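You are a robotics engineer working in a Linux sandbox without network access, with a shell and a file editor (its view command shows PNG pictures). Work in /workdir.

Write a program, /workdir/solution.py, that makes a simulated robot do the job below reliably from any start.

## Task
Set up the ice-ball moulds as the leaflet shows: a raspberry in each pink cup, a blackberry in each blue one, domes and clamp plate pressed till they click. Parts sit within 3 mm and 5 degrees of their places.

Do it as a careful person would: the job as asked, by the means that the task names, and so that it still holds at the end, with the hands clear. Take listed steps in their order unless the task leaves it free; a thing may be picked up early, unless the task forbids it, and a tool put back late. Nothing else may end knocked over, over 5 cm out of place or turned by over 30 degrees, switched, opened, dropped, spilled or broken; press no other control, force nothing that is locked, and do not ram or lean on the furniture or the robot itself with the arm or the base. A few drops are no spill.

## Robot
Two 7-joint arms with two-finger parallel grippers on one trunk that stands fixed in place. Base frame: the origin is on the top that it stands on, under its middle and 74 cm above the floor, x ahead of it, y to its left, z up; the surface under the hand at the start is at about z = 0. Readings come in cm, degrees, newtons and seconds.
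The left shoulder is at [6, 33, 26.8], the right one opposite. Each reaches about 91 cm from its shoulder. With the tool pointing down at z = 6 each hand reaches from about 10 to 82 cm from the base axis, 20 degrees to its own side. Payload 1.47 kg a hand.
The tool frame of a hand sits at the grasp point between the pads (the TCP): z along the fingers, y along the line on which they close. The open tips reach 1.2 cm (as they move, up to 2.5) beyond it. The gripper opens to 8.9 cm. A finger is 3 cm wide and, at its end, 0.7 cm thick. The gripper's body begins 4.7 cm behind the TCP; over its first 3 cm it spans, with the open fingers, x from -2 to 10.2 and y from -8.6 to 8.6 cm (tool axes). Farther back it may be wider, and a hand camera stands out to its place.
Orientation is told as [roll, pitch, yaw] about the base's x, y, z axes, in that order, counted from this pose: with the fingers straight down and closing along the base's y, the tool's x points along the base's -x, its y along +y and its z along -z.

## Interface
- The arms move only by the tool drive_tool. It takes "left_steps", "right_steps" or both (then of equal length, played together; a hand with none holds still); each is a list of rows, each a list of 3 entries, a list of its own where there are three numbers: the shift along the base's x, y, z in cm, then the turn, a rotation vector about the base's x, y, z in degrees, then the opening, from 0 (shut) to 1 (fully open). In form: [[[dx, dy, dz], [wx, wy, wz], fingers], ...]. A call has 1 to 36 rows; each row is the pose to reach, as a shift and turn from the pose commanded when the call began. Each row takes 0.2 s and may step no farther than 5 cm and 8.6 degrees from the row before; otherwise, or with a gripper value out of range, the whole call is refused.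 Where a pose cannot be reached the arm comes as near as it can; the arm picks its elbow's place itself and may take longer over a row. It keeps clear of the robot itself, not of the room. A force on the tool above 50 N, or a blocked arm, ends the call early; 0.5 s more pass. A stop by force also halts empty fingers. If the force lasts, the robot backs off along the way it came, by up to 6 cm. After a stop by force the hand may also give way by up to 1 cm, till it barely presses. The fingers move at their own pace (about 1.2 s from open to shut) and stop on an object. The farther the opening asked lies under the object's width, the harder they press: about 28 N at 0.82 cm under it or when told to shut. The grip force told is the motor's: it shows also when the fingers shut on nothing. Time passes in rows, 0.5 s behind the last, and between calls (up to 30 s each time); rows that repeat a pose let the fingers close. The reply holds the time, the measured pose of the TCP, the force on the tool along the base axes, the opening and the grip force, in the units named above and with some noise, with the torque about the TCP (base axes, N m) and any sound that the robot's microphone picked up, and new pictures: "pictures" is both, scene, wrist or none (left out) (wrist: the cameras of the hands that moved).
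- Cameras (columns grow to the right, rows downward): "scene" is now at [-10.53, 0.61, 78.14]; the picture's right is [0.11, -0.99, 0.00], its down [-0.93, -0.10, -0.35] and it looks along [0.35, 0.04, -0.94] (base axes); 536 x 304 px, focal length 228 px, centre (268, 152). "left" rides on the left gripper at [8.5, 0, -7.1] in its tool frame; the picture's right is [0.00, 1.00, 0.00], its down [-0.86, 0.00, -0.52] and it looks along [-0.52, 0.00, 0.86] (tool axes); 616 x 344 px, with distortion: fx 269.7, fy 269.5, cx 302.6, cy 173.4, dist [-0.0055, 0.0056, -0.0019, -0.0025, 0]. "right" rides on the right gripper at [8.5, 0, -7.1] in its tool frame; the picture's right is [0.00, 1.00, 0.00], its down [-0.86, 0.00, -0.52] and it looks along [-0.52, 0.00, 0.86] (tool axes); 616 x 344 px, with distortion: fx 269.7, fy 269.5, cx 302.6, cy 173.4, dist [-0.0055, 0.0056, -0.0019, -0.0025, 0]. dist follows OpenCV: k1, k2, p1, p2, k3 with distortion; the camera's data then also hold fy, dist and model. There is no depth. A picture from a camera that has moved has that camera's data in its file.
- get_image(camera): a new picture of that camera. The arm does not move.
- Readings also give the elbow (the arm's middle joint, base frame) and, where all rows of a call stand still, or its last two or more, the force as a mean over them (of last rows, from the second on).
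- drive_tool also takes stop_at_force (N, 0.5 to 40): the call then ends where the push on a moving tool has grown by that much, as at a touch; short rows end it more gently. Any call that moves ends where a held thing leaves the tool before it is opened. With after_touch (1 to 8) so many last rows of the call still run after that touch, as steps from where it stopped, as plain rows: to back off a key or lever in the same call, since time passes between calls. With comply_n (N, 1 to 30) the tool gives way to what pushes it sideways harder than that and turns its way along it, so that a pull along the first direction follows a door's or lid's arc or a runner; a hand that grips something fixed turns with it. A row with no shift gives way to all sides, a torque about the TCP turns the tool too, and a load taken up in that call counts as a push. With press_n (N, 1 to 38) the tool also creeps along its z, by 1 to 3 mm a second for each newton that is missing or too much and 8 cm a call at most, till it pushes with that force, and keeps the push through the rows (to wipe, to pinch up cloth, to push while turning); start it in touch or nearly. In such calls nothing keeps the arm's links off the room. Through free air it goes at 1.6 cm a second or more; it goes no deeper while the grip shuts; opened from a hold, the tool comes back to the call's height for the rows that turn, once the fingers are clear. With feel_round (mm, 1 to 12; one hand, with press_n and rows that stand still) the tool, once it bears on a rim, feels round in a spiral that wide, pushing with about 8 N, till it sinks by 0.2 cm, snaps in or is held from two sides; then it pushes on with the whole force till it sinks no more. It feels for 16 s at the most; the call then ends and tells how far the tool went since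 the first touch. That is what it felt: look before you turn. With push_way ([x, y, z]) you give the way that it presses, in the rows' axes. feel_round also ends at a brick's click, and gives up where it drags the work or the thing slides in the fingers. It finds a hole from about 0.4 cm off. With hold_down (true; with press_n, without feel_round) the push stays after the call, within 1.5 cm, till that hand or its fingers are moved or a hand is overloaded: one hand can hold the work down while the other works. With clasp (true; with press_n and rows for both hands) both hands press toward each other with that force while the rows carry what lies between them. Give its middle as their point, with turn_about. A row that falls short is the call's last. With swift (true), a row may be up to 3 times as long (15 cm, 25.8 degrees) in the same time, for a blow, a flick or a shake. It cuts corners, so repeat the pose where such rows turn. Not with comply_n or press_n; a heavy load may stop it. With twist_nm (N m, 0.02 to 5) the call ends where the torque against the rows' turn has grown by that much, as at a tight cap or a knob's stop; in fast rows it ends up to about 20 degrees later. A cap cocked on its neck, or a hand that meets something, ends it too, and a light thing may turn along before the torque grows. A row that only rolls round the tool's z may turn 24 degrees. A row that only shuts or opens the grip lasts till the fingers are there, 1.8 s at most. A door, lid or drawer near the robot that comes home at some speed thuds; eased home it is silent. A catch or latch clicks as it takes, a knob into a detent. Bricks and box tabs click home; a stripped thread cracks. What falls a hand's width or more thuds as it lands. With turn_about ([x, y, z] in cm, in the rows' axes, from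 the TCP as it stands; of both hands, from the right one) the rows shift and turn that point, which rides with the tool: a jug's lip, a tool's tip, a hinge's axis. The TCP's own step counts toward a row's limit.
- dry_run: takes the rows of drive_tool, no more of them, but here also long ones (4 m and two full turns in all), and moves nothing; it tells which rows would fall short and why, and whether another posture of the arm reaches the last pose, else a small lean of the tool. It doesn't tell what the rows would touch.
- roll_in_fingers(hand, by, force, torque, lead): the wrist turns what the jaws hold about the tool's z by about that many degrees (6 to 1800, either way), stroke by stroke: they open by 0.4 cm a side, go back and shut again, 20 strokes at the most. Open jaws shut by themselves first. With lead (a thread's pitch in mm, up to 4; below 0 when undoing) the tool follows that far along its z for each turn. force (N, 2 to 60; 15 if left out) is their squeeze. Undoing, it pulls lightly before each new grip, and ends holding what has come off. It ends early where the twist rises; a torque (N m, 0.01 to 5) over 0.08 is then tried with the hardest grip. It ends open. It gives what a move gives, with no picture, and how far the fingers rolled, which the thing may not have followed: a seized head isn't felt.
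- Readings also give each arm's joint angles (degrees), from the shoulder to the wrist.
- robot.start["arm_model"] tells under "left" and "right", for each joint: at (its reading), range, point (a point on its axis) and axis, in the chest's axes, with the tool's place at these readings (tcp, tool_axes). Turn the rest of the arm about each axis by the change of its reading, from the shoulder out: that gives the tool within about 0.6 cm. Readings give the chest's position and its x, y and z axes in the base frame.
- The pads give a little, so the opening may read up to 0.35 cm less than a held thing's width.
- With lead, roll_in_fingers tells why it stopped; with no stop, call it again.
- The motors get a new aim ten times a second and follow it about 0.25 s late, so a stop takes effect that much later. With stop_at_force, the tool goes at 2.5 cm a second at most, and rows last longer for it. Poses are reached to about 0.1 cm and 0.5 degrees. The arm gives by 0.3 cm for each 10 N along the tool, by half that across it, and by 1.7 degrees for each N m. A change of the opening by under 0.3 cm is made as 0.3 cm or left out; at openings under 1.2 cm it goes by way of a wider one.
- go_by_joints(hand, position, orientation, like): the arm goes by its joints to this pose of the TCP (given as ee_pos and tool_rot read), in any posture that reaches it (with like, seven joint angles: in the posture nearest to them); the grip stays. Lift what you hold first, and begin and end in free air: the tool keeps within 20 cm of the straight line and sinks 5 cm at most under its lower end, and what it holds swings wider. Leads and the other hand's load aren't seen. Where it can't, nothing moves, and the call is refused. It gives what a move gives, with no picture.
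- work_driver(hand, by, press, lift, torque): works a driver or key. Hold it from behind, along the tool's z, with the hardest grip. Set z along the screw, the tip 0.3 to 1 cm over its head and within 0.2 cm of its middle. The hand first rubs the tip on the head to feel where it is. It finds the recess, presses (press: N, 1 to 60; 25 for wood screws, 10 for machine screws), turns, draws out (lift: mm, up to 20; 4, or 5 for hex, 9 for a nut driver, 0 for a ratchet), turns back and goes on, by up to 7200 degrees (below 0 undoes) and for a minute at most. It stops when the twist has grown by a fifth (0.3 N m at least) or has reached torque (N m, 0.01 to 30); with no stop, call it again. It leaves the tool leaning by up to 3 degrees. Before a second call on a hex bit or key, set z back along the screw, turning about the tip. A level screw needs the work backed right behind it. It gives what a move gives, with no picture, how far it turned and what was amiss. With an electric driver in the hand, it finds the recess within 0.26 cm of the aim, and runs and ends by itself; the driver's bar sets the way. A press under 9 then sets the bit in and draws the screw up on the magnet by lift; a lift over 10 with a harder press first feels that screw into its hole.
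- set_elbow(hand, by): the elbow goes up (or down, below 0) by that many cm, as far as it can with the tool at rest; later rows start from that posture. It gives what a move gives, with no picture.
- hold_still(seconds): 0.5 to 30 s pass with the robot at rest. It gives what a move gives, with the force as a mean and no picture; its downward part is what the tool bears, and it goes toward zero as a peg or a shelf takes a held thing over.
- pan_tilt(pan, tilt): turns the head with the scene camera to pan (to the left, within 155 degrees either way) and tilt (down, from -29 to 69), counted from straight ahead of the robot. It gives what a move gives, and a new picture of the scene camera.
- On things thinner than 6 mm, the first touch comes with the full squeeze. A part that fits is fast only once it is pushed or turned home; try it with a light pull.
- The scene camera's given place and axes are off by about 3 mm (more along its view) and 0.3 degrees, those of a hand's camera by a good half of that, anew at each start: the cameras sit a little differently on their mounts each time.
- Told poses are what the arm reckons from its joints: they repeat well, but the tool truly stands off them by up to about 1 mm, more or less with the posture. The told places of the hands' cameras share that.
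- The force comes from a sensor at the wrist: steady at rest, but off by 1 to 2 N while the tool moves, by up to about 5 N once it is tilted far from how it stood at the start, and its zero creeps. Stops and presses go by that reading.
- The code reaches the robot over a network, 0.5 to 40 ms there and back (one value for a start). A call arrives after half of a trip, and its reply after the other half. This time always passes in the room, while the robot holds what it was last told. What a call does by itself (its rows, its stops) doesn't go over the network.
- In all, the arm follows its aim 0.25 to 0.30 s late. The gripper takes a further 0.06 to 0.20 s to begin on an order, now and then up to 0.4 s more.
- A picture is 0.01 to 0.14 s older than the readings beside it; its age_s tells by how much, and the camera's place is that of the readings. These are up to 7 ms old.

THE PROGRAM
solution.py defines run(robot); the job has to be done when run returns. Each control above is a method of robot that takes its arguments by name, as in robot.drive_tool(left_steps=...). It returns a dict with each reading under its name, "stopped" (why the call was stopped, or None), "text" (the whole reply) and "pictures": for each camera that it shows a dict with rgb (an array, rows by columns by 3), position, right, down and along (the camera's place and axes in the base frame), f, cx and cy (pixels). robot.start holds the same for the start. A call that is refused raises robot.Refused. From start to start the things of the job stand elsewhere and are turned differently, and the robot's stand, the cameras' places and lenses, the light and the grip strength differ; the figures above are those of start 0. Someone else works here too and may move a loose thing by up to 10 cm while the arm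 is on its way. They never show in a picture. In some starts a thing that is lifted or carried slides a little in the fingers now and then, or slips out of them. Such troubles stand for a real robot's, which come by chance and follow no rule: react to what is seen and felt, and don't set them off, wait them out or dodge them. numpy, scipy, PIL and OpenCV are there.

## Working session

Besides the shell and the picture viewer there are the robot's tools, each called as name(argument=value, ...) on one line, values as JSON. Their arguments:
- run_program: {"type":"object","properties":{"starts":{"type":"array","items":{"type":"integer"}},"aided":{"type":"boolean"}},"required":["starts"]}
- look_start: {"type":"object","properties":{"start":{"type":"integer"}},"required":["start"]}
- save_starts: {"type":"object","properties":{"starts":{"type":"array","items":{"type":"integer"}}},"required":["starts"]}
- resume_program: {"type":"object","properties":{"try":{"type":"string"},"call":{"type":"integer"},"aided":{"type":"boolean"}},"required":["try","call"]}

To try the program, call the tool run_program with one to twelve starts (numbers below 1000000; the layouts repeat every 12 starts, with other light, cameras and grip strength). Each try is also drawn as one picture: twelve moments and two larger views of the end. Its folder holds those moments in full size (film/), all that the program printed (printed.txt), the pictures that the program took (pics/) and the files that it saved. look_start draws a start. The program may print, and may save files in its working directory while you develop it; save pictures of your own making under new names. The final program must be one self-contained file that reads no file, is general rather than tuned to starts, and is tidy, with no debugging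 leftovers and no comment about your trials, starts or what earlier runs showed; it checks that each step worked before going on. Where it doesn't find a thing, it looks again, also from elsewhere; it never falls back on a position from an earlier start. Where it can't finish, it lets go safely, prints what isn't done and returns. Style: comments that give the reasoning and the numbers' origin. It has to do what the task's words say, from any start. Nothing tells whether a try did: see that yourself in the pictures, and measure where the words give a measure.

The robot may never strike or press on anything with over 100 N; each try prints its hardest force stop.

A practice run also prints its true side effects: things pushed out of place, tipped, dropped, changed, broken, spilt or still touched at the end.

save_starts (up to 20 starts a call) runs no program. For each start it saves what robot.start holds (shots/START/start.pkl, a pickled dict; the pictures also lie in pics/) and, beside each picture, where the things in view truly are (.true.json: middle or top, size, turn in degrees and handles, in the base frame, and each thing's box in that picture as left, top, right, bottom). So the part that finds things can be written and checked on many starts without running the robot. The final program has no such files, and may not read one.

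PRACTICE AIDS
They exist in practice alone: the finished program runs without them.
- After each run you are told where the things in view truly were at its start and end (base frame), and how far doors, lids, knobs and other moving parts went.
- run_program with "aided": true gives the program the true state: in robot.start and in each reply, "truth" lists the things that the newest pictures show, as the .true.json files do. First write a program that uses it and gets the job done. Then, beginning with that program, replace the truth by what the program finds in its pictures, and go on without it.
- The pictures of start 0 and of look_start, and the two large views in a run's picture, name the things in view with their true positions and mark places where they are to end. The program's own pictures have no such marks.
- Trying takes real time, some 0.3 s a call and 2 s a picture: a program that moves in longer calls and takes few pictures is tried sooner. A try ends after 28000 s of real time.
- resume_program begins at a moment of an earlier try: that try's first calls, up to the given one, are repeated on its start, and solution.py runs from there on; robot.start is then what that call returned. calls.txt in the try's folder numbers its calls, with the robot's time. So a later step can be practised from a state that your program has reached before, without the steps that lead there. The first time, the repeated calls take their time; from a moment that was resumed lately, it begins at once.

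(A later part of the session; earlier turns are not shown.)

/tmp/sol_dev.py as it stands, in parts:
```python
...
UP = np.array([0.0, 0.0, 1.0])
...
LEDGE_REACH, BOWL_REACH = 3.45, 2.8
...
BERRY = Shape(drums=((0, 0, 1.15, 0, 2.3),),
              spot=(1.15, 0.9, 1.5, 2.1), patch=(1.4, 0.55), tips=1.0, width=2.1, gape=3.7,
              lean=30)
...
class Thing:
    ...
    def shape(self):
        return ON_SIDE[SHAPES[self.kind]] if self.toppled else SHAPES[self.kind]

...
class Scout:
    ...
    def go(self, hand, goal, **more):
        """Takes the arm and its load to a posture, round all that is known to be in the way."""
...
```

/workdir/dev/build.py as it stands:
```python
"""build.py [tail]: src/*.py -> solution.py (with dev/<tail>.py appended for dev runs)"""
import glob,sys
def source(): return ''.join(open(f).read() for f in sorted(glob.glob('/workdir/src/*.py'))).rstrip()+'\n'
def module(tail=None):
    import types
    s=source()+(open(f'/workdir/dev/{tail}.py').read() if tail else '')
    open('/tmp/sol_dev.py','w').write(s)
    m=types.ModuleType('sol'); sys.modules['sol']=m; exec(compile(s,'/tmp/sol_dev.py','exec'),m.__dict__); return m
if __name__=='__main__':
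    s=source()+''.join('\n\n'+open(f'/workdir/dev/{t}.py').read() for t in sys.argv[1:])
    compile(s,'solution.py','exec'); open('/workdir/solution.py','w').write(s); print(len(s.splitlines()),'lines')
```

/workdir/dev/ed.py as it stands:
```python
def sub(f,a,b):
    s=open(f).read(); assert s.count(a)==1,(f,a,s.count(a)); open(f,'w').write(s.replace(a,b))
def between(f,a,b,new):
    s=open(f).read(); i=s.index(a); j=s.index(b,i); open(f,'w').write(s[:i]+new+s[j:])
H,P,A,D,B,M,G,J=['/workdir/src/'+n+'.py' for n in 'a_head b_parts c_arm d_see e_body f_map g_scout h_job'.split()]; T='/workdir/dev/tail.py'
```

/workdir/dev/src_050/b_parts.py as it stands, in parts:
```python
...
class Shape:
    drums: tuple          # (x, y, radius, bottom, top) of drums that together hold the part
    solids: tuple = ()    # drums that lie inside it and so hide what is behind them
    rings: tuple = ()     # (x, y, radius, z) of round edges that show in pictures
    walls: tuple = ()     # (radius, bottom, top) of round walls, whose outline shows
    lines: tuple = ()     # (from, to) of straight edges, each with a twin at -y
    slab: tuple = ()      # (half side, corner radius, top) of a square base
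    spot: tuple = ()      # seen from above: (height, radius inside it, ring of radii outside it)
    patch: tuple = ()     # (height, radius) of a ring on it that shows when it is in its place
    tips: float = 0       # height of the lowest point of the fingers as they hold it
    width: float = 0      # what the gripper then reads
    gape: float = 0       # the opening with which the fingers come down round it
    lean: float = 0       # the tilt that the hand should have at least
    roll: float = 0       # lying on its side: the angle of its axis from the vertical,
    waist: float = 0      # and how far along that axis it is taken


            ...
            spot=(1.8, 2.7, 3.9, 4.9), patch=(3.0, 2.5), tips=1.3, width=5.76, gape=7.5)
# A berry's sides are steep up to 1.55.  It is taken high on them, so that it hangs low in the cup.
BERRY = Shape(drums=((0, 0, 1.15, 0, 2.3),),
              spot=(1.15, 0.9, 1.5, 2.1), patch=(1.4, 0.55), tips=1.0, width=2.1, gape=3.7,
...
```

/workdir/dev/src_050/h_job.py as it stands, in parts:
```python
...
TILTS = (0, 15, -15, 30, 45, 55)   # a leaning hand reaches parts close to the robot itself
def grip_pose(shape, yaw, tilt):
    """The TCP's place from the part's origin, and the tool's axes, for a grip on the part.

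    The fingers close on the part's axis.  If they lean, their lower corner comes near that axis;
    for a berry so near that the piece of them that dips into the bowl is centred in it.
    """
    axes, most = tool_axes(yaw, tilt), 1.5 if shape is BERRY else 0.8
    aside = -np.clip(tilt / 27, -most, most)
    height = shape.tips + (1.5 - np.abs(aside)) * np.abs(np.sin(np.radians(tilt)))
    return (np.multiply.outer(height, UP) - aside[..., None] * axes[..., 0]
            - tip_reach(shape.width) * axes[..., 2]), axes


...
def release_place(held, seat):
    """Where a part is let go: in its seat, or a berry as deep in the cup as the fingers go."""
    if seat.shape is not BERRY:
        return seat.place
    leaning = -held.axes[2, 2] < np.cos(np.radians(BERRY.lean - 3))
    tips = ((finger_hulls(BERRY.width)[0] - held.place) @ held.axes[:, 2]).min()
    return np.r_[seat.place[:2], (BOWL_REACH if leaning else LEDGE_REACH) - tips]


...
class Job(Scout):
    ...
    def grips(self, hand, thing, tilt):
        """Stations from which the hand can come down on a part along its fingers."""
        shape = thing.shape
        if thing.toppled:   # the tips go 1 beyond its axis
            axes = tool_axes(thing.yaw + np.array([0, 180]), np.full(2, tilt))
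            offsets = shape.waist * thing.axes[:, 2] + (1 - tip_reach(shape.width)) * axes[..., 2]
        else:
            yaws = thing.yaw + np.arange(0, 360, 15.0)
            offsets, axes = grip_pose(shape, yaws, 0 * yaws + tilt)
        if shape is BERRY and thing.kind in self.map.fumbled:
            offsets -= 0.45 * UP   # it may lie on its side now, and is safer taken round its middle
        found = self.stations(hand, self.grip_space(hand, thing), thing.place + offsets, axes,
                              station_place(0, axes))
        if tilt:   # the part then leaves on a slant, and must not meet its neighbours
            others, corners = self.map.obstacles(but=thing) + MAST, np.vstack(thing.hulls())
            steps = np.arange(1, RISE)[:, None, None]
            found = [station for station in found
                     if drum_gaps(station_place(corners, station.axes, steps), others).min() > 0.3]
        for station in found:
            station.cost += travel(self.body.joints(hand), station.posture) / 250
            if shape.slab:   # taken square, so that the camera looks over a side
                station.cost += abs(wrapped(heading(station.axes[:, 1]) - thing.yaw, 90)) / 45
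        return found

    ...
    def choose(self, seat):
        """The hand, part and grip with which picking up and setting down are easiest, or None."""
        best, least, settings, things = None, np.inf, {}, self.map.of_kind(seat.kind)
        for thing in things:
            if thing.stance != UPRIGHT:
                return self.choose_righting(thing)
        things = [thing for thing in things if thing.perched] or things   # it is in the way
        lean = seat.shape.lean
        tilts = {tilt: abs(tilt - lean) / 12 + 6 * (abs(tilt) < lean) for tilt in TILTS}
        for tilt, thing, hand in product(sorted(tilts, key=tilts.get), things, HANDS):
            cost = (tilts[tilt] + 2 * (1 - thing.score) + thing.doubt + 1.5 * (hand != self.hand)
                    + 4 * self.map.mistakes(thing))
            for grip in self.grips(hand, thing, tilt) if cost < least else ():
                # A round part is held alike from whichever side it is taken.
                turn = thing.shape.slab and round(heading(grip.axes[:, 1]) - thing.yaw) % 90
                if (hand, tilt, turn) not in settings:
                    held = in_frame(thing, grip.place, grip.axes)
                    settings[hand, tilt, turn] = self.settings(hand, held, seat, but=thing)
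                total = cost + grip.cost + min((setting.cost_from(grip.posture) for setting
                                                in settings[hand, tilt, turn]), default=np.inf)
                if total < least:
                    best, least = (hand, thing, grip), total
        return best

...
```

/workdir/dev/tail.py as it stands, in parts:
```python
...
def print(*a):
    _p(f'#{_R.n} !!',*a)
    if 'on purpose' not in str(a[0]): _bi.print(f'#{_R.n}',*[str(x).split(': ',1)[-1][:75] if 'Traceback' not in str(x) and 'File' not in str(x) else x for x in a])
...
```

View /workdir/view/a.png

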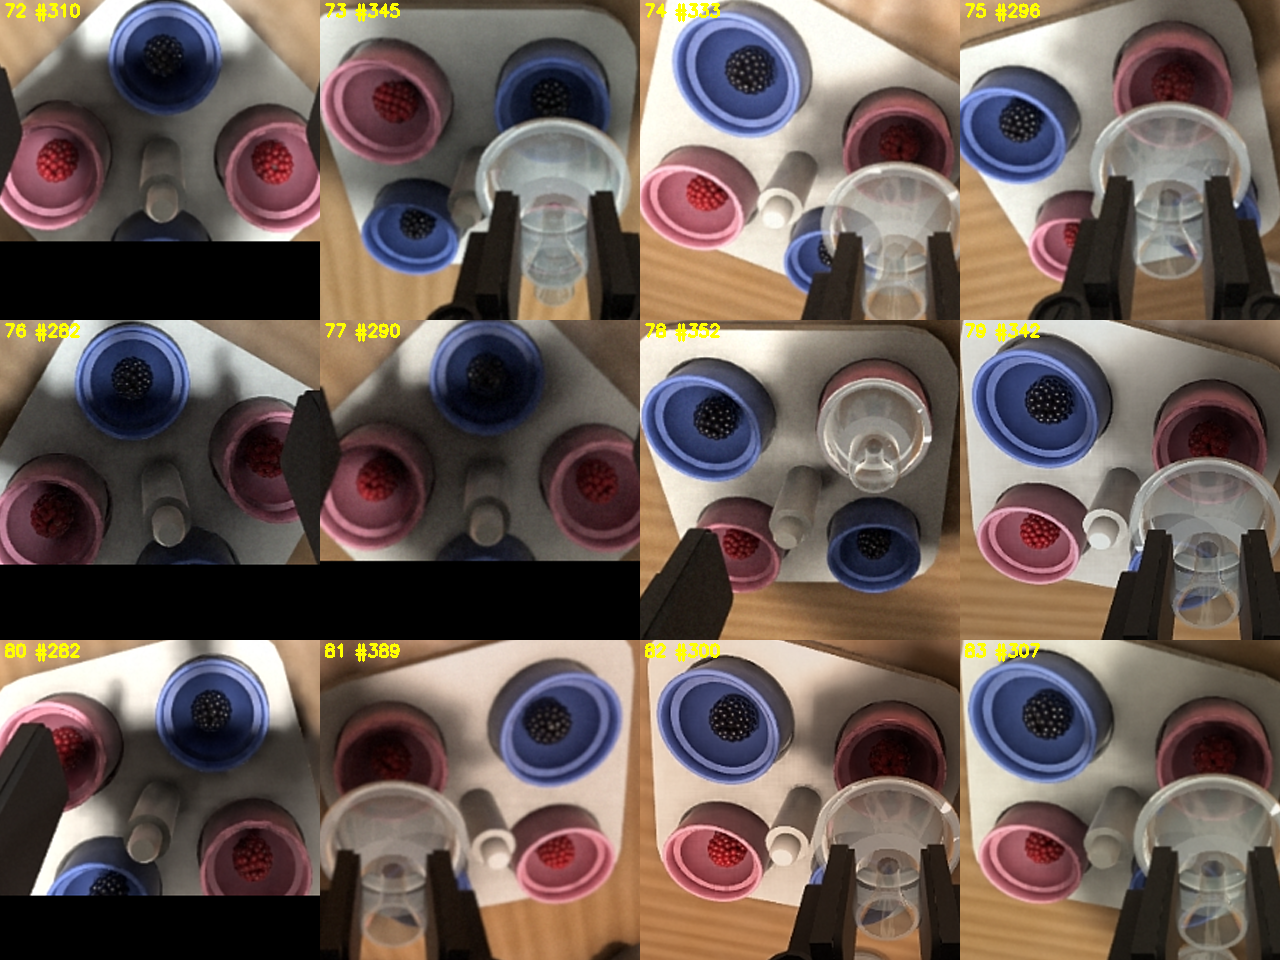

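```bash
cd /workdir; cat > dev/q9.py <<'EOF'
import sys,io,contextlib
with contextlib.redirect_stdout(io.StringIO()): exec(open('dev/q2.py').read())
for t in sorted({r[0] for r in rows}):
    R=[r for r in rows if r[0]==t and 3.5<r[5]<7 and np.hypot(*r[4])<1]
    if not R: continue
    D=np.array([r[4] for r in R]); T=np.array([r[10]>5 for r in R]); E=np.array([r[8] for r in R])
    print('tilt',t,'n',len(R),'before mean',D.mean(0).round(2),'sd',D.std(0).round(2),'z',np.mean([r[5] for r in R]).round(2),'| toppled',T.sum(),[(tuple(map(float,r[4])),tuple(map(float,r[8])),r[10]) for r in R if r[10]>5])
    print('    upright: after mean',E[~T].mean(0).round(2),'sd',E[~T].std(0).round(2),'max',np.hypot(*E[~T].T).max().round(2) if (~T).any() else '', ' |before| hist',np.histogram(np.hypot(*D[~T].T),[0,.05,.12,.17,.25,1])[0],' toppled',np.histogram(np.hypot(*D[T].T),[0,.05,.12,.17,.25,1])[0])
EOF
for r in 034 035 "037 045"; do echo == $r; python3 dev/q9.py $r; done 2>&1 | cut -c1-420; grep -n "tips\|BOWL_REACH =" dev/src_037/b_parts.py | head
```

```text
== 034
/workdir/dev/q9.py:8: RuntimeWarning: Mean of empty slice.
  print('    upright: after mean',E[~T].mean(0).round(2),'sd',E[~T].std(0).round(2),'max',np.hypot(*E[~T].T).max().round(2) if (~T).any() else '', ' |before| hist',np.histogram(np.hypot(*D[~T].T),[0,.05,.12,.17,.25,1])[0],' toppled',np.histogram(np.hypot(*D[T].T),[0,.05,.12,.17,.25,1])[0])
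numpy/_core/_methods.py:136: RuntimeWarning: invalid value encountered in divide
  ret = um.true_divide(
numpy/_core/_methods.py:222: RuntimeWarning: Degrees of freedom <= 0 for slice
  ret = _var(a, axis=axis, dtype=dtype, out=out, ddof=ddof,
numpy/_core/_methods.py:180: RuntimeWarning: invalid value encountered in divide
  arrmean = um.true_divide(arrmean, div, out=arrmean,
numpy/_core/_methods.py:211: RuntimeWarning: invalid value encountered in divide
  ret = um.true_divide(
tilt -15 n 2 before mean [0.3 0.6] sd [0.3 0. ] z 5.15 | toppled 2 [((0.6, 0.6), (0.4, 0.2), 75), ((0.0, 0.6), (0.2, 0.2), 25)]
    upright: after mean [nan nan] sd [nan nan] max   |before| hist [0 0 0 0 0]  toppled [0 0 0 0 2]
tilt 0 n 2 before mean [0.   0.05] sd [0.1  0.05] z 5.2 | toppled 2 [((0.1, 0.0), (-0.4, 0.0), 64), ((-0.1, 0.1), (-0.4, 0.2), 64)]
    upright: after mean [nan nan] sd [nan nan] max   |before| hist [0 0 0 0 0]  toppled [0 1 1 0 0]
tilt 15 n 8 before mean [-0.14  0.1 ] sd [0.28 0.4 ] z 5.09 | toppled 7 [((-0.0, 0.6), (-0.1, 0.5), 41), ((-0.5, 0.6), (-0.4, 0.3), 115), ((0.1, 0.3), (-0.1, 0.0), 18), ((0.1, 0.2), (0.5, 0.4), 72), ((-0.5, -0.0), (-0.3, -0.3), 65), ((0.1, -0.0), (0.3, -0.2), 80), ((-0.5, -0.7), (-0.2, -0.2), 85)]
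    upright: after mean [-0.1  0.1] sd [0. 0.] max 0.14  |before| hist [0 0 0 1 0]  toppled [0 1 0 1 5]
tilt 30 n 16 before mean [-0.01  0.03] sd [0.07 0.07] z 5.16 | toppled 1 [((0.0, 0.0), (0.4, 0.1), 64)]
    upright: after mean [-0.01  0.01] sd [0.04 0.06] max 0.14  |before| hist [4 5 6 0 0]  toppled [1 0 0 0 0]
tilt 45 n 20 before mean [ 0.02 -0.03] sd [0.12 0.13] z 5.15 | toppled 5 [((0.1, 0.1), (0.1, -0.0), 92), ((0.1, -0.2), (0.2, 0.3), 64), ((0.0, 0.0), (-0.1, -0.0), 16), ((0.1, 0.2), (0.1, 0.4), 64), ((0.0, -0.3), (-0.0, -0.2), 19)]
    upright: after mean [ 0.   -0.01] sd [0.04 0.06] max 0.14  |before| hist [3 4 1 6 1]  toppled [1 0 1 2 1]
== 035
tilt 30 n 45 before mean [0.02 0.  ] sd [0.08 0.09] z 5.19 | toppled 9 [((0.1, -0.2), (0.3, -0.2), 81), ((0.0, 0.0), (-0.0, 0.2), 86), ((0.0, 0.0), (0.5, 0.1), 44), ((-0.1, 0.0), (-0.4, -0.2), 64), ((0.0, 0.0), (0.3, -0.1), 64), ((0.1, 0.0), (0.3, 0.1), 64), ((-0.0, -0.1), (-0.6, 0.2), 50), ((-0.0, -0.1), (0.2, 0.2), 81), ((-0.2, 0.0), (0.5, -0.1), 39)]
    upright: after mean [0.   0.02] sd [0.05 0.06] max 0.14  |before| hist [ 9 13 10  4  0]  toppled [3 4 0 2 0]
tilt 45 n 3 before mean [-0.13 -0.1 ] sd [0.05 0.  ] z 5.17 | toppled 0 []
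    upright: after mean [-0.03 -0.03] sd [0.05 0.05] max 0.14  |before| hist [0 0 2 1 0]  toppled [0 0 0 0 0]
== 037 045
tilt 30 n 86 before mean [-0.   -0.01] sd [0.09 0.09] z 5.18 | toppled 4 [((-0.1, -0.0), (-0.0, 0.1), 94), ((0.0, 0.1), (0.5, 0.1), 64), ((-0.1, -0.1), (0.0, 0.0), 64), ((-0.1, 0.1), (0.4, 0.1), 64)]
    upright: after mean [ 0.   -0.02] sd [0.06 0.06] max 0.14  |before| hist [19 32 25  4  2]  toppled [0 2 2 0 0]
tilt 45 n 3 before mean [-0.03 -0.13] sd [0.05 0.05] z 5.13 | toppled 0 []
    upright: after mean [-0.03  0.  ] sd [0.05 0.  ] max 0.1  |before| hist [0 1 1 1 0]  toppled [0 0 0 0 0]
15:    tips: float = 0       # height of the lowest point of the fingers as they hold it
29:LEDGE_REACH, BOWL_REACH = 3.45, 2.8
39:            spot=(1.8, 2.7, 3.9, 4.9), patch=(3.0, 2.5), tips=1.3, width=5.76, gape=7.5)
42:              spot=(1.15, 0.9, 1.5, 2.1), patch=(1.4, 0.55), tips=1.0, width=2.1, gape=3.7,
49:             spot=(1.1, 2.5, 3.6, 4.6), patch=(2.4, 1.6), tips=2.85, width=2.17, gape=4.4)
54:              spot=(0.4, 6.0, 8.5, 10.0), patch=(0.4, 4.0), tips=0.75, width=2.79, gape=5.0)
```

```bash
cd /workdir; cat > /tmp/e2.py <<'EOF'
exec(open('/workdir/dev/ed.py').read())
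sub(P,"the tilt that the hand should have at least","the tilt of the hand that suits it best")
sub(P,"LEDGE_REACH, BOWL_REACH = 3.45, 2.8\n","LEDGE_REACH, BOWL_REACH, BOWL_LEAN = 3.45, 2.8, 30\n")
sub(P,"tips=1.0, width=2.1, gape=3.7,\n              lean=30)","tips=1.25, width=2.1, gape=3.7,\n              lean=40)")
sub(P,"# A berry's sides are steep up to 1.55.  It is taken high on them, so that it hangs low in the cup.\n",
 "# A berry's sides are steep up to 1.55.  It is taken high on them, so that it hangs low in the cup,\n# and by the fingers' very corner: a grip beside its axis would set it spinning as it is let go.\n")
sub(J,'''    height = shape.tips + (1.5 - np.abs(aside)) * np.abs(np.sin(np.radians(tilt)))
''','''    corner = (1.5 - np.abs(aside)) * np.abs(np.sin(np.radians(tilt)))   # so much lower it lies
    height = shape.tips + corner * (shape is not BERRY)
''')
sub(J,"np.radians(BERRY.lean - 3)","np.radians(BOWL_LEAN - 3)")
sub(J,'''        lean = seat.shape.lean
        tilts = {tilt: abs(tilt - lean) / 12 + 6 * (abs(tilt) < lean) for tilt in TILTS}
''','''        lean = seat.shape.lean
        tilts = {tilt: abs(tilt - lean) / 12 + (seat.shape is BERRY) * (
            2 * (tilt < lean) + 4 * (tilt < BOWL_LEAN)) for tilt in TILTS + (lean,)}
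''')
sub(J,"offsets -= 0.45 * UP","offsets -= 0.6 * UP")
EOF
python3 /tmp/e2.py; grep -n "0.6 \* UP" src/h_job.py; python3 dev/build.py tail
```

```text
102:            offsets -= 0.6 * UP   # it may lie on its side now, and is safer taken round its middle
2144 lines
```

```bash
cd /workdir; sed -i 's/offsets -= 0.6 \* UP/offsets -= 0.45 * UP/' src/h_job.py; python3 dev/build.py tail
```

```text
2144 lines
```

run_program(starts=[84,85,86,87,88,89,90,91,92,93,94,95], aided=true)

```text
start 84: the program ran to its end; ended at 725 s after 428 calls; force stops 0; side effects: none; picture: runs/051_start84/film.png
truly, at the start (base frame, cm): white mould tray middle [19.7, 9.5, 3.5], turned -84.0 degrees; pink mould cup middle [1.9, 20.1, 1.8], turned -62.0 degrees; large raspberry middle [22.3, 50.1, 1.6], turned -68.0 degrees; pink mould cup middle [20.9, 28.3, 1.8], turned 10.0 degrees; large raspberry middle [24.2, 45.3, 1.6], turned -18.0 degrees; blue mould cup middle [11.3, 45.0, 1.8], turned -153.0 degrees; large blackberry middle [29.0, 47.2, 1.6], turned 32.0 degrees; blue mould cup middle [36.2, 32.5, 1.8], turned -79.0 degrees; large blackberry middle [27.1, 52.0, 1.6], turned 82.0 degrees; frosted dome middle [15.3, -6.0, 2.3], turned -106.0 degrees; frosted dome middle [0.9, -9.8, 2.3], turned -123.0 degrees; frosted dome middle [27.1, -12.2, 2.3], turned 45.0 degrees; frosted dome middle [40.0, -11.6, 2.3], turned -178.0 degrees; teal clamp plate middle [32.7, -28.3, 1.7], turned -114.0 degrees; leaflet middle [54.6, 17.9, 13.3], turned -92.0 degrees; square berry dish middle [25.6, 48.7, 0.5], turned -68.0 degrees
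truly, at the end (base frame, cm): white mould tray middle [19.7, 9.6, 3.5], turned -84.0 degrees; pink mould cup middle [15.0, 13.4, 2.2], turned -42.0 degrees; large raspberry middle [15.0, 13.4, 2.3], turned -67.0 degrees; pink mould cup middle [24.4, 5.6, 2.2], turned -28.0 degrees; large raspberry middle [24.4, 5.7, 2.3], turned -36.0 degrees; blue mould cup middle [15.8, 4.9, 2.2], turned 137.0 degrees; large blackberry middle [23.5, 14.3, 2.3], turned -1.0 degrees; blue mould cup middle [23.5, 14.4, 2.2], turned 32.0 degrees; large blackberry middle [15.8, 4.9, 2.3], turned -33.0 degrees; frosted dome middle [15.0, 13.4, 5.6], turned -130.0 degrees; frosted dome middle [15.8, 4.9, 5.6], turned 152.0 degrees; frosted dome middle [24.4, 5.6, 5.6], turned 51.0 degrees; frosted dome middle [23.5, 14.4, 5.6], turned -127.0 degrees; teal clamp plate middle [19.7, 9.6, 7.7], turned 6.0 degrees; walnut sleeve middle [23.1, -75.5, 2.1], turned -90.0 degrees; walnut sleeve middle [17.1, -75.5, 2.1], turned -90.0 degrees
#78 the right hand does not get there
#139 the fingers did not close on the raspberry as they should
#428 END t=725 cpu 45

start 85: the program ran to its end; ended at 624 s after 385 calls; force stops 0; side effects: im berry4 broken; picture: runs/051_start85/film.png
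truly, at the start (base frame, cm): white mould tray middle [34.5, -10.1, 3.5], turned 141.0 degrees; pink mould cup middle [20.8, 6.4, 1.8], turned 28.0 degrees; pink mould cup middle [15.1, -25.6, 1.8], turned 107.0 degrees; blue mould cup middle [-3.4, -18.0, 1.8], turned -45.0 degrees; blue mould cup middle [12.2, -4.8, 1.8], turned 19.0 degrees; large blackberry middle [10.2, 18.8, 1.6], turned 82.0 degrees; frosted dome middle [34.4, -33.3, 2.3], turned 81.0 degrees; frosted dome middle [44.6, -30.2, 2.3], turned -57.0 degrees; frosted dome middle [48.1, -18.4, 2.3], turned -84.0 degrees; frosted dome middle [40.4, -50.3, 2.3], turned -4.0 degrees; teal clamp plate middle [58.2, -43.8, 1.7], turned 14.0 degrees; leaflet middle [50.2, 6.0, 13.3], turned -48.0 degrees
truly, at the end (base frame, cm): white mould tray middle [34.6, -10.1, 3.5], turned 141.0 degrees; pink mould cup middle [40.6, -9.4, 2.2], turned -25.0 degrees; pink mould cup middle [28.6, -10.8, 2.2], turned 143.0 degrees; large raspberry middle [40.5, -9.4, 2.3], turned -177.0 degrees; blue mould cup middle [35.3, -16.1, 2.2], turned 21.0 degrees; blue mould cup middle [33.9, -4.1, 2.2], turned 100.0 degrees; frosted dome middle [33.9, -4.1, 5.6], turned -5.0 degrees; frosted dome middle [40.6, -9.4, 5.6], turned -62.0 degrees; frosted dome middle [28.6, -10.8, 5.6], turned 123.0 degrees; teal clamp plate middle [34.6, -10.1, 7.7], turned 52.0 degrees
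#385 END t=624 cpu 34

start 86: the program ran to its end; ended at 615 s after 370 calls; force stops 0; side effects: none; picture: runs/051_start86/film.png
truly, at the start (base frame, cm): white mould tray middle [23.9, 5.4, 3.5], turned -96.0 degrees; pink mould cup middle [17.5, 21.4, 1.8], turned 161.0 degrees; pink mould cup middle [36.4, 30.9, 1.8], turned -80.0 degrees; large blackberry middle [36.4, 42.5, 1.6], turned 32.0 degrees; blue mould cup middle [42.3, 17.8, 1.8], turned -123.0 degrees; frosted dome middle [27.7, -8.9, 2.3], turned -86.0 degrees; frosted dome middle [29.6, -23.5, 2.3], turned 72.0 degrees; frosted dome middle [40.6, -20.1, 2.3], turned -94.0 degrees; frosted dome middle [38.9, -4.0, 2.3], turned -178.0 degrees; teal clamp plate middle [34.3, -39.7, 1.7], turned 116.0 degrees; square berry dish middle [33.0, 43.9, 0.5], turned -68.0 degrees; leaflet middle [61.8, 14.8, 13.3], turned -102.0 degrees
truly, at the end (base frame, cm): white mould tray middle [23.9, 5.4, 3.5], turned -96.0 degrees; pink mould cup middle [20.1, 10.2, 2.2], turned -42.0 degrees; large raspberry middle [20.1, 10.2, 2.3], turned -47.0 degrees; pink mould cup middle [27.7, 0.8, 2.2], turned -130.0 degrees; large raspberry middle [27.7, 0.8, 2.3], turned -52.0 degrees; blue mould cup middle [19.2, 1.5, 2.2], turned 169.0 degrees; large blackberry middle [28.5, 9.3, 2.3], turned -10.0 degrees; blue mould cup middle [28.5, 9.3, 2.2], turned -129.0 degrees; large blackberry middle [19.2, 1.5, 2.3], turned 123.0 degrees; frosted dome middle [20.1, 10.2, 5.6], turned -77.0 degrees; frosted dome middle [19.2, 1.5, 5.6], turned 66.0 degrees; frosted dome middle [28.5, 9.3, 5.6], turned -38.0 degrees; frosted dome middle [27.7, 0.8, 5.6], turned 176.0 degrees; teal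 clamp plate middle [23.9, 5.4, 7.7], turned 174.0 degrees
#370 END t=615 cpu 33

start 87: the program ran to its end; ended at 689 s after 394 calls; force stops 0; side effects: none; picture: runs/051_start87/film.png
truly, at the start (base frame, cm): white mould tray middle [35.2, -18.2, 3.5], turned -47.0 degrees; pink mould cup middle [18.0, -10.7, 1.8], turned 40.0 degrees; large raspberry middle [5.8, 13.6, 1.6], turned -12.0 degrees; pink mould cup middle [10.6, -5.1, 1.8], turned -141.0 degrees; large raspberry middle [10.8, 12.5, 1.6], turned 38.0 degrees; blue mould cup middle [15.9, -26.4, 1.8], turned 48.0 degrees; large blackberry middle [11.9, 17.6, 1.6], turned 88.0 degrees; blue mould cup middle [23.3, 3.1, 1.8], turned -129.0 degrees; large blackberry middle [6.9, 18.7, 1.6], turned 138.0 degrees; frosted dome middle [64.4, -30.9, 2.3], turned 125.0 degrees; frosted dome middle [28.4, -32.3, 2.3], turned -53.0 degrees; frosted dome middle [48.0, -31.6, 2.3], turned 158.0 degrees; frosted dome middle [60.8, -49.3, 2.3], turned -49.0 degrees; teal clamp plate middle [45.5, -62.9, 1.7], turned -90.0 degrees; leaflet middle [60.9, -1.7, 13.3], turned -52.0 degrees
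truly, at the end (base frame, cm): white mould tray middle [35.2, -18.1, 3.5], turned -48.0 degrees; pink mould cup middle [41.3, -18.5, 2.2], turned 98.0 degrees; large raspberry middle [29.0, -17.5, 2.2], turned -160.0 degrees; pink mould cup middle [29.1, -17.8, 2.2], turned 97.0 degrees; large raspberry middle [41.3, -18.5, 2.3], turned 102.0 degrees; blue mould cup middle [35.0, -24.2, 2.2], turned -25.0 degrees; large blackberry middle [35.6, -12.1, 2.3], turned -160.0 degrees; blue mould cup middle [35.6, -12.1, 2.2], turned -57.0 degrees; large blackberry middle [35.0, -24.3, 2.3], turned -88.0 degrees; frosted dome middle [35.0, -24.2, 5.6], turned 93.0 degrees; frosted dome middle [41.3, -18.5, 5.6], turned -41.0 degrees; frosted dome middle [35.6, -12.1, 5.6], turned -174.0 degrees; frosted dome middle [29.1, -17.8, 5.6], turned 68.0 degrees; teal clamp plate middle [35.2, -18.1, 7.7], turned -48.0 degrees
#81 the hand was stopped on its way down to the blue cup
#87 the blue cup is not where it was seen
#220 the raspberry is not in the fingers
#394 END t=689 cpu 43

start 88: the program ran to its end; ended at 602 s after 358 calls; force stops 0; side effects: none; picture: runs/051_start88/film.png
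truly, at the start (base frame, cm): white mould tray middle [29.0, 16.1, 3.5], turned 91.0 degrees; pink mould cup middle [39.6, 47.8, 1.8], turned -86.0 degrees; large raspberry middle [23.5, 53.8, 1.6], turned -86.0 degrees; pink mould cup middle [28.2, 66.0, 1.8], turned -92.0 degrees; large raspberry middle [23.9, 48.6, 1.6], turned -36.0 degrees; blue mould cup middle [11.7, 46.5, 1.8], turned 89.0 degrees; large blackberry middle [29.1, 49.0, 1.6], turned 14.0 degrees; blue mould cup middle [34.4, 31.1, 1.8], turned -92.0 degrees; large blackberry middle [28.7, 54.2, 1.6], turned 64.0 degrees; frosted dome middle [12.6, -20.8, 2.3], turned 73.0 degrees; frosted dome middle [23.8, -2.2, 2.3], turned -101.0 degrees; frosted dome middle [21.8, -17.8, 2.3], turned 46.0 degrees; frosted dome middle [41.8, -1.8, 2.3], turned 3.0 degrees; teal clamp plate middle [36.4, -24.1, 1.7], turned -114.0 degrees; leaflet middle [58.4, 27.7, 13.3], turned -98.0 degrees; square berry dish middle [26.3, 51.4, 0.5], turned -86.0 degrees
truly, at the end (base frame, cm): white mould tray middle [29.1, 16.1, 3.5], turned 91.0 degrees; pink mould cup middle [24.7, 20.2, 2.2], turned -160.0 degrees; pink mould cup middle [33.5, 11.8, 2.2], turned 165.0 degrees; large raspberry middle [33.5, 11.9, 2.3], turned -82.0 degrees; blue mould cup middle [24.9, 11.7, 2.2], turned 135.0 degrees; large blackberry middle [33.3, 20.5, 2.3], turned -13.0 degrees; blue mould cup middle [33.3, 20.5, 2.2], turned 15.0 degrees; frosted dome middle [24.9, 11.7, 5.6], turned -30.0 degrees; frosted dome middle [33.5, 11.8, 5.6], turned -85.0 degrees; frosted dome middle [24.7, 20.2, 5.6], turned -40.0 degrees; frosted dome middle [33.3, 20.5, 5.6], turned 34.0 degrees; teal clamp plate middle [29.1, 16.1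, 7.7], turned -89.0 degrees; walnut sleeve middle [22.1, -70.5, 2.1], turned -90.0 degrees; walnut sleeve middle [28.1, -70.5, 2.1], turned -90.0 degrees
#358 END t=602 cpu 33

start 89: the program ran to its end; ended at 862 s after 501 calls; force stops 0; side effects: none; picture: runs/051_start89/film.png
truly, at the start (base frame, cm): white mould tray middle [29.7, -16.6, 3.5], turned -45.0 degrees; pink mould cup middle [14.8, -25.2, 1.8], turned 5.0 degrees; large raspberry middle [7.1, 14.1, 1.6], turned -44.0 degrees; pink mould cup middle [2.6, -12.0, 1.8], turned -49.0 degrees; large raspberry middle [10.8, 10.4, 1.6], turned 6.0 degrees; blue mould cup middle [12.0, -6.5, 1.8], turned 52.0 degrees; large blackberry middle [14.5, 14.1, 1.6], turned 56.0 degrees; blue mould cup middle [23.8, -2.9, 1.8], turned -52.0 degrees; large blackberry middle [10.8, 17.8, 1.6], turned 106.0 degrees; frosted dome middle [35.7, -31.9, 2.3], turned -115.0 degrees; frosted dome middle [25.1, -44.6, 2.3], turned 150.0 degrees; frosted dome middle [48.1, -32.3, 2.3], turned 147.0 degrees; frosted dome middle [53.5, -25.4, 2.3], turned 34.0 degrees; teal clamp plate middle [52.7, -54.7, 1.7], turned -80.0 degrees; leaflet middle [52.5, 5.0, 13.3], turned -36.0 degrees
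truly, at the end (base frame, cm): white mould tray middle [29.7, -16.6, 3.5], turned -45.0 degrees; pink mould cup middle [23.7, -16.5, 2.2], turned 94.0 degrees; large raspberry middle [23.8, -16.5, 2.3], turned -120.0 degrees; pink mould cup middle [35.8, -16.7, 2.2], turned -4.0 degrees; large raspberry middle [35.8, -16.7, 2.3], turned 138.0 degrees; blue mould cup middle [29.8, -22.7, 2.2], turned 7.0 degrees; large blackberry middle [29.8, -10.5, 2.3], turned 113.0 degrees; blue mould cup middle [29.8, -10.5, 2.2], turned -65.0 degrees; large blackberry middle [30.0, -22.8, 2.1], turned 15.0 degrees; frosted dome middle [35.8, -16.7, 5.6], turned -114.0 degrees; frosted dome middle [29.8, -22.7, 5.6], turned 165.0 degrees; frosted dome middle [23.7, -16.5, 5.6], turned -123.0 degrees; frosted dome middle [29.8, -10.5, 5.6], turned 63.0 degrees; teal clamp plate middle [29.7, -16.6, 7.7], turned -45.0 degrees
#66 the blue cup is not between the fingers
#76 the blue cup is not where it was seen
#177 the fingers did not close on the raspberry as they should
#326 the blackberry is not in the fingers
#341 no hand has room to bring a blackberry to its place
#501 END t=862 cpu 65

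start 90: the program ran to its end; ended at 646 s after 383 calls; force stops 0; side effects: none; picture: runs/051_start90/film.png
truly, at the start (base frame, cm): white mould tray middle [35.3, 14.4, 3.5], turned -39.0 degrees; pink mould cup middle [24.0, 31.7, 1.8], turned 105.0 degrees; large raspberry middle [53.6, 55.0, 1.6], turned -155.0 degrees; pink mould cup middle [54.3, 32.0, 1.8], turned -63.0 degrees; large raspberry middle [48.9, 52.7, 1.6], turned -105.0 degrees; blue mould cup middle [47.4, 25.3, 1.8], turned 67.0 degrees; large blackberry middle [51.1, 48.0, 1.6], turned -55.0 degrees; blue mould cup middle [31.7, 38.6, 1.8], turned -74.0 degrees; large blackberry middle [55.8, 50.3, 1.6], turned -5.0 degrees; frosted dome middle [14.5, -4.8, 2.3], turned 53.0 degrees; frosted dome middle [12.6, 22.4, 2.3], turned 156.0 degrees; frosted dome middle [1.5, 13.8, 2.3], turned -21.0 degrees; frosted dome middle [21.6, 2.4, 2.3], turned 110.0 degrees; teal clamp plate middle [5.4, -13.7, 1.7], turned -54.0 degrees; leaflet middle [60.9, 4.8, 13.3], turned -124.0 degrees; square berry dish middle [52.4, 51.5, 0.5], turned -155.0 degrees
truly, at the end (base frame, cm): white mould tray middle [35.4, 14.4, 3.5], turned -39.0 degrees; pink mould cup middle [34.7, 20.5, 2.2], turned -159.0 degrees; pink mould cup middle [36.1, 8.3, 2.2], turned -146.0 degrees; large raspberry middle [36.2, 8.3, 2.3], turned 157.0 degrees; blue mould cup middle [41.5, 15.0, 2.2], turned 88.0 degrees; large blackberry middle [41.4, 15.0, 2.3], turned -62.0 degrees; blue mould cup middle [29.4, 13.7, 2.2], turned 42.0 degrees; frosted dome middle [41.5, 15.0, 5.6], turned 105.0 degrees; frosted dome middle [29.4, 13.7, 5.6], turned 137.0 degrees; frosted dome middle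 [34.7, 20.5, 5.6], turned -60.0 degrees; frosted dome middle [36.1, 8.3, 5.6], turned 128.0 degrees; teal clamp plate middle [35.4, 14.4, 7.7], turned -39.0 degrees
#383 END t=646 cpu 38

start 91: the program ran to its end; ended at 635 s after 374 calls; force stops 0; side effects: none; picture: runs/051_start91/film.png
truly, at the start (base frame, cm): white mould tray middle [29.0, -7.6, 3.5], turned 79.0 degrees; pink mould cup middle [18.8, 36.1, 1.8], turned -120.0 degrees; large raspberry middle [24.0, 24.1, 1.6], turned -90.0 degrees; pink mould cup middle [11.2, -11.0, 1.8], turned -77.0 degrees; large raspberry middle [24.0, 18.9, 1.6], turned -40.0 degrees; blue mould cup middle [49.3, 8.8, 1.8], turned -68.0 degrees; large blackberry middle [29.2, 18.9, 1.6], turned 10.0 degrees; blue mould cup middle [3.4, 20.4, 1.8], turned -121.0 degrees; large blackberry middle [29.2, 24.1, 1.6], turned 60.0 degrees; frosted dome middle [25.7, -24.6, 2.3], turned 120.0 degrees; frosted dome middle [35.6, -23.8, 2.3], turned 171.0 degrees; frosted dome middle [36.2, -51.8, 2.3], turned -36.0 degrees; leaflet middle [59.1, -24.1, 13.3], turned -69.0 degrees; square berry dish middle [26.6, 21.5, 0.5], turned -90.0 degrees
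truly, at the end (base frame, cm): white mould tray middle [29.1, -7.6, 3.5], turned 79.0 degrees; pink mould cup middle [25.8, -2.5, 2.2], turned 22.0 degrees; large raspberry middle [32.5, -12.7, 2.3], turned 139.0 degrees; pink mould cup middle [32.5, -12.7, 2.2], turned -43.0 degrees; large raspberry middle [25.8, -2.4, 2.3], turned -5.0 degrees; blue mould cup middle [34.2, -4.3, 2.2], turned -79.0 degrees; large blackberry middle [24.1, -10.9, 2.3], turned 30.0 degrees; blue mould cup middle [24.1, -11.0, 2.2], turned -72.0 degrees; large blackberry middle [34.2, -4.2, 2.3], turned -1.0 degrees; frosted dome middle [25.8, -2.5, 5.6], turned 153.0 degrees; frosted dome middle [24.1, -11.0, 5.6], turned 91.0 degrees; frosted dome middle [32.5, -12.7, 5.6], turned 173.0 degrees; frosted dome middle [34.2, -4.3, 5.6], turned 43.0 degrees; teal clamp plate middle [29.1, -7.6, 7.7], turned -101.0 degrees
#374 END t=635 cpu 40

start 92: the program ran to its end; ended at 607 s after 352 calls; force stops 0; side effects: none; picture: runs/051_start92/film.png
truly, at the start (base frame, cm): white mould tray middle [37.2, 15.3, 3.5], turned -49.0 degrees; pink mould cup middle [31.1, 54.4, 1.8], turned 160.0 degrees; large raspberry middle [55.2, 49.6, 1.6], turned -135.0 degrees; pink mould cup middle [28.9, 33.7, 1.8], turned 108.0 degrees; large raspberry middle [51.5, 45.9, 1.6], turned -85.0 degrees; blue mould cup middle [62.0, 36.4, 1.8], turned -100.0 degrees; large blackberry middle [55.2, 42.2, 1.6], turned -35.0 degrees; blue mould cup middle [43.7, 34.7, 1.8], turned 10.0 degrees; large blackberry middle [58.9, 45.9, 1.6], turned 15.0 degrees; frosted dome middle [17.5, 5.8, 2.3], turned -114.0 degrees; frosted dome middle [11.2, 15.4, 2.3], turned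 59.0 degrees; frosted dome middle [25.5, -3.6, 2.3], turned -30.0 degrees; frosted dome middle [23.3, 26.2, 2.3], turned 146.0 degrees; teal clamp plate middle [10.3, -15.0, 1.7], turned -79.0 degrees; leaflet middle [54.5, 0.4, 13.3], turned -132.0 degrees; square berry dish middle [55.2, 45.9, 0.5], turned -135.0 degrees
truly, at the end (base frame, cm): white mould tray middle [37.3, 15.3, 3.5], turned -49.0 degrees; pink mould cup middle [36.9, 9.2, 2.2], turned 35.0 degrees; large raspberry middle [36.9, 9.2, 2.3], turned -167.0 degrees; pink mould cup middle [37.8, 21.4, 2.2], turned -166.0 degrees; blue mould cup middle [31.3, 15.8, 2.2], turned 135.0 degrees; blue mould cup middle [43.4, 14.8, 2.2], turned 6.0 degrees; large blackberry middle [43.4, 14.8, 2.3], turned -20.0 degrees; frosted dome middle [43.4, 14.8, 5.6], turned -73.0 degrees; frosted dome middle [31.3, 15.8, 5.6], turned 70.0 degrees; frosted dome middle [36.9, 9.2, 5.6], turned -4.0 degrees; frosted dome middle [37.8, 21.4, 5.6], turned 158.0 degrees; teal clamp plate middle [37.3, 15.3, 7.7], turned -51.0 degrees
#352 END t=607 cpu 37

start 93: the program ran to its end; ended at 714 s after 418 calls; force stops 0; side effects: none; picture: runs/051_start93/film.png
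truly, at the start (base frame, cm): white mould tray middle [24.6, -9.6, 3.5], turned -52.0 degrees; pink mould cup middle [9.4, 15.5, 1.8], turned -77.0 degrees; large raspberry middle [-7.1, 12.8, 1.6], turned -45.0 degrees; pink mould cup middle [11.9, 3.0, 1.8], turned 21.0 degrees; large raspberry middle [-3.5, 9.1, 1.6], turned 5.0 degrees; blue mould cup middle [-11.4, 1.1, 1.8], turned 165.0 degrees; large blackberry middle [0.2, 12.8, 1.6], turned 55.0 degrees; blue mould cup middle [-9.5, 26.5, 1.8], turned 36.0 degrees; large blackberry middle [-3.5, 16.5, 1.6], turned 105.0 degrees; frosted dome middle [13.9, -23.1, 2.3], turned 134.0 degrees; frosted dome middle [39.5, -32.2, 2.3], turned 122.0 degrees; frosted dome middle [41.2, -48.3, 2.3], turned 105.0 degrees; frosted dome middle [33.6, -23.0, 2.3], turned -73.0 degrees; teal clamp plate middle [64.6, -35.2, 1.7], turned 11.0 degrees; leaflet middle [52.3, 2.5, 13.3], turned -36.0 degrees
truly, at the end (base frame, cm): white mould tray middle [24.6, -9.6, 3.5], turned -52.0 degrees; pink mould cup middle [30.7, -10.3, 2.2], turned -99.0 degrees; large raspberry middle [30.7, -10.2, 2.3], turned 127.0 degrees; pink mould cup middle [18.6, -8.7, 2.2], turned 74.0 degrees; large raspberry middle [18.7, -8.7, 2.3], turned 63.0 degrees; blue mould cup middle [23.9, -15.6, 2.2], turned -112.0 degrees; large blackberry middle [23.9, -15.6, 2.3], turned 18.0 degrees; blue mould cup middle [25.5, -3.5, 2.2], turned -46.0 degrees; frosted dome middle [23.9, -15.6, 5.6], turned 157.0 degrees; frosted dome middle [30.7, -10.3, 5.6], turned 159.0 degrees; frosted dome middle [25.5, -3.5, 5.6], turned -172.0 degrees; frosted dome middle [18.6, -8.7, 5.6], turned -6.0 degrees; teal clamp plate middle [24.6, -9.6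, 7.7], turned 37.0 degrees
#190 the fingers did not close on the blackberry as they should
#418 END t=714 cpu 47

start 94: the program ran to its end; ended at 588 s after 347 calls; force stops 0; side effects: none; picture: runs/051_start94/film.png
truly, at the start (base frame, cm): white mould tray middle [32.2, -14.8, 3.5], turned 88.0 degrees; pink mould cup middle [29.0, 1.0, 1.8], turned 139.0 degrees; large raspberry middle [23.5, 27.3, 1.6], turned -89.0 degrees; pink mould cup middle [17.6, 4.9, 1.8], turned -122.0 degrees; large raspberry middle [23.6, 22.1, 1.6], turned -39.0 degrees; blue mould cup middle [43.1, 17.0, 1.8], turned -92.0 degrees; large blackberry middle [28.8, 22.3, 1.6], turned 11.0 degrees; blue mould cup middle [13.0, 16.0, 1.8], turned -164.0 degrees; large blackberry middle [28.7, 27.5, 1.6], turned 61.0 degrees; frosted dome middle [15.7, -21.4, 2.3], turned 19.0 degrees; frosted dome middle [44.4, -31.6, 2.3], turned 3.0 degrees; frosted dome middle [30.0, -41.5, 2.3], turned -103.0 degrees; frosted dome middle [26.2, -29.7, 2.3], turned -59.0 degrees; teal clamp plate middle [25.9, -56.5, 1.7], turned 74.0 degrees; leaflet middle [62.6, -18.8, 13.3], turned -101.0 degrees; square berry dish middle [26.2, 24.8, 0.5], turned -89.0 degrees
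truly, at the end (base frame, cm): white mould tray middle [32.2, -14.9, 3.5], turned 88.0 degrees; pink mould cup middle [36.3, -19.4, 2.2], turned 153.0 degrees; large raspberry middle [28.0, -10.6, 2.3], turned 135.0 degrees; pink mould cup middle [27.9, -10.6, 2.2], turned 71.0 degrees; large raspberry middle [36.3, -19.4, 2.3], turned 36.0 degrees; blue mould cup middle [36.6, -10.8, 2.2], turned -34.0 degrees; blue mould cup middle [27.8, -19.2, 2.2], turned 149.0 degrees; large blackberry middle [27.8, -19.2, 2.3], turned -46.0 degrees; frosted dome middle [27.9, -10.6, 5.6], turned -148.0 degrees; frosted dome middle [36.3, -19.4, 5.6], turned 2.0 degrees; frosted dome middle [27.8, -19.2, 5.6], turned -105.0 degrees; frosted dome middle [36.6, -10.8, 5.6], turned -16.0 degrees; teal clamp plate middle [32.2, -14.9, 7.7], turned 88.0 degrees
#347 END t=588 cpu 39

start 95: the program ran to its end; ended at 639 s after 375 calls; force stops 0; side effects: none; picture: runs/051_start95/film.png
truly, at the start (base frame, cm): white mould tray middle [42.5, 17.9, 3.5], turned 131.0 degrees; pink mould cup middle [36.4, 38.7, 1.8], turned -127.0 degrees; large raspberry middle [59.9, 48.6, 1.6], turned -158.0 degrees; pink mould cup middle [39.5, 62.0, 1.8], turned 30.0 degrees; large raspberry middle [55.1, 46.7, 1.6], turned -108.0 degrees; blue mould cup middle [57.5, 25.8, 1.8], turned 31.0 degrees; large blackberry middle [57.1, 41.9, 1.6], turned -58.0 degrees; blue mould cup middle [41.5, 51.1, 1.8], turned -151.0 degrees; large blackberry middle [61.9, 43.8, 1.6], turned -8.0 degrees; frosted dome middle [26.7, 23.5, 2.3], turned 54.0 degrees; frosted dome middle [15.7, 18.1, 2.3], turned -139.0 degrees; frosted dome middle [27.6, 6.5, 2.3], turned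 -105.0 degrees; frosted dome middle [20.8, -8.8, 2.3], turned -97.0 degrees; teal clamp plate middle [1.0, -16.5, 1.7], turned -52.0 degrees; leaflet middle [57.3, -2.4, 13.3], turned -143.0 degrees; square berry dish middle [58.5, 45.3, 0.5], turned -158.0 degrees
truly, at the end (base frame, cm): white mould tray middle [42.6, 17.9, 3.5], turned 131.0 degrees; pink mould cup middle [42.2, 11.9, 2.2], turned 123.0 degrees; large raspberry middle [42.2, 11.8, 2.1], turned 16.0 degrees; pink mould cup middle [43.2, 24.0, 2.2], turned 9.0 degrees; blue mould cup middle [36.7, 18.4, 2.2], turned -79.0 degrees; blue mould cup middle [48.8, 17.4, 2.2], turned 174.0 degrees; large blackberry middle [48.7, 17.4, 2.3], turned -58.0 degrees; frosted dome middle [43.2, 24.0, 5.6], turned 36.0 degrees; frosted dome middle [36.7, 18.4, 5.6], turned -53.0 degrees; frosted dome middle [42.2, 11.9, 5.6], turned -95.0 degrees; frosted dome middle [48.8, 17.4, 5.6], turned -41.0 degrees; teal clamp plate middle [42.6, 17.9, 7.7], turned 41.0 degrees
#127 the raspberry is not in the fingers
#375 END t=638 cpu 38
```

```bash
cd /workdir; python3 dev/q9.py 051 2>/dev/null | cut -c1-400; python3 dev/q2.py 051 | cut -c1-150; grep -h "closed ask [12]\.[0-9]* " runs/051_*/detail.txt | awk '$4>1.5 && $4<2.25 && $4!=1.89 {print $4,$5,$6,$7}' | sort | awk '{printf "%s | ", $0}'; echo; grep -n "berry" runs/051_start85/detail.txt | grep -v "fit\|survey" | cut -c1-150; grep -n "closed" runs/051_start85/detail.txt
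```

```text
tilt 40 n 42 before mean [-0. -0.] sd [0.11 0.09] z 5.0 | toppled 2 [((-0.1, 0.1), (-0.0, -0.1), 92), ((-0.2, 0.1), (0.2, 0.1), 95)]
    upright: after mean [-0.   -0.01] sd [0.05 0.06] max 0.14  |before| hist [ 6 20  6  7  1]  toppled [0 0 1 1 0]
tilt 45 n 4 before mean [-0.   -0.05] sd [0.16 0.05] z 5.1 | toppled 1 [((0.2, -0.1), (0.4, -0.0), 78)]
    upright: after mean [-0.03  0.  ] sd [0.09 0.08] max 0.14  |before| hist [0 2 0 1 0]  toppled [0 0 0 1 0]
tilt 55 n 2 before mean [-0.05  0.  ] sd [0.05 0.  ] z 5.1 | toppled 0 []
    upright: after mean [-0.05  0.  ] sd [0.05 0.  ] max 0.1  |before| hist [1 1 0 0 0]  toppled [0 0 0 0 0]
tilt 40 n 44 toppled 2 off 2 touch [] mincol 0.00
    87 222 rasp [ 4.3 -7.5] 2.3 0 -> [ 4.3 -7.5] 2.3 0 col 0.03 F 0.03
    89 328 blac [ 4.4 -7.3] 2.3 0 -> [ 4.4 -7.3] 2.3 0 col 0.00 F 0.03
    89 385 blac [-0.1  0.1] 5.2 94 -> [-0.  -0.1] 2.1 92 col 0.71 F 0.02
    95 151 rasp [-0.2  0.1] 5.2 94 -> [0.2 0.1] 2.1 95 col 1.00 F -0.05
tilt 45 n 5 toppled 2 off 2 touch [] mincol 0.00
    87 246 rasp [ 0.2 -0.1] 5.2 119 -> [ 0.4 -0. ] 2.2 78 col 1.00 F 0.06
    95 129 rasp [-17.9 -14.6] 1.0 94 -> [-17.9 -14.6] 1.0 94 col 0.00 [] []
tilt 55 n 2 toppled 0 off 0 touch [] mincol 1.00
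1.76 1.76 0.1 False | 1.76 1.8 0.0 False | 1.76 1.8 0.1 False | 1.76 1.8 1.0 True | 1.86 1.92 1.8 True | 1.86 1.96 2.4 True | 1.91 1.91 1.8 True | 1.91 1.92 1.4 True | 1.91 1.92 1.5 True | 1.91 1.92 1.7 True | 1.91 1.92 1.8 True | 1.91 1.93 1.4 True | 1.91 1.95 1.5 True | 1.91 1.95 2.2 True | 1.91 1.96 1.3 True | 1.91 1.96 1.4 True | 1.91 1.96 1.6 True | 1.91 1.96 1.6 True | 1.96 1.95 0.5 True | 1.96 1.95 0.9 True | 1.96 1.96 0.8 True | 1.96 1.99 0.9 True | 1.96 1.99 1.3 True | 1.96 2.0 0.9 True | 1.96 2.0 1.3 True | 1.96 2.01 1.5 True | 1.96 2.01 1.5 True | 1.96 2.04 0.9 True | 2.01 1.98 0.8 True | 2.01 2.01 0.7 True | 2.01 2.02 0.5 True | 2.01 2.03 1.3 True | 2.01 2.04 0.9 True | 2.01 2.04 1.3 True | 2.01 2.04 1.3 True | 2.01 2.05 1.2 True | 2.01 2.05 1.2 True | 2.01 2.05 1.3 True | 2.01 2.05 1.7 True | 2.01 2.05 1.9 True | 2.01 2.08 1.2 True | 2.01 2.09 1.5 True | 2.06 2.04 1.0 True | 2.06 2.08 1.5 True | 2.06 2.09 1.0 True | 2.06 2.12 1.4 True | 2.06 2.12 1.5 True | 2.11 2.11 0.7 True | 2.11 2.11 1.1 True | 2.11 2.12 0.9 True | 2.11 2.12 1.4 True | 2.11 2.13 1.1 True | 2.21 2.28 2.0 True | 2.21 2.49 5.7 True | 
68:#102 t=183 === raspberry [4.3 4.3 1.1]
77:     #139 gentle raspberry False over -0.35
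78:     #144 seated raspberry True shown 1.00 colour 1.00
80:#144 t=245 === blackberry [-4.3  4.3  1.1]
90:     #186 gentle blackberry False over -0.39
91:     #191 seated blackberry True shown 1.00 colour 0.78
93:#191 t=318 === raspberry [-4.3 -4.3  1.1]
102:     #216 gentle raspberry False over -0.35
103:     #221 seated raspberry True shown 1.00 colour 1.00
105:#221 t=364 === blackberry [ 4.3 -4.3  1.1]
116:     #271 gentle blackberry False over -0.42
117:     #276 seated blackberry True shown 1.00 colour 0.79
18:     #20 closed ask 4.86 5.8 27.5 True
31:     #39 closed ask 4.86 5.8 23.6 True
46:     #67 closed ask 4.86 5.8 27.8 True
59:     #89 closed ask 4.86 5.76 27.5 True
72:     #126 closed ask 1.96 1.96 0.8 True
85:     #178 closed ask 1.91 1.96 1.6 True
97:     #208 closed ask 2.06 2.04 1.0 True
110:     #259 closed ask 1.76 1.8 1.0 True
124:     #283 closed ask 1.27 2.16 27.7 True
138:     #303 closed ask 1.27 2.2 27.8 True
154:     #325 closed ask 1.27 2.16 27.3 True
168:     #345 closed ask 1.27 2.16 23.0 True
183:     #366 closed ask 1.89 2.8 23.7 True
```

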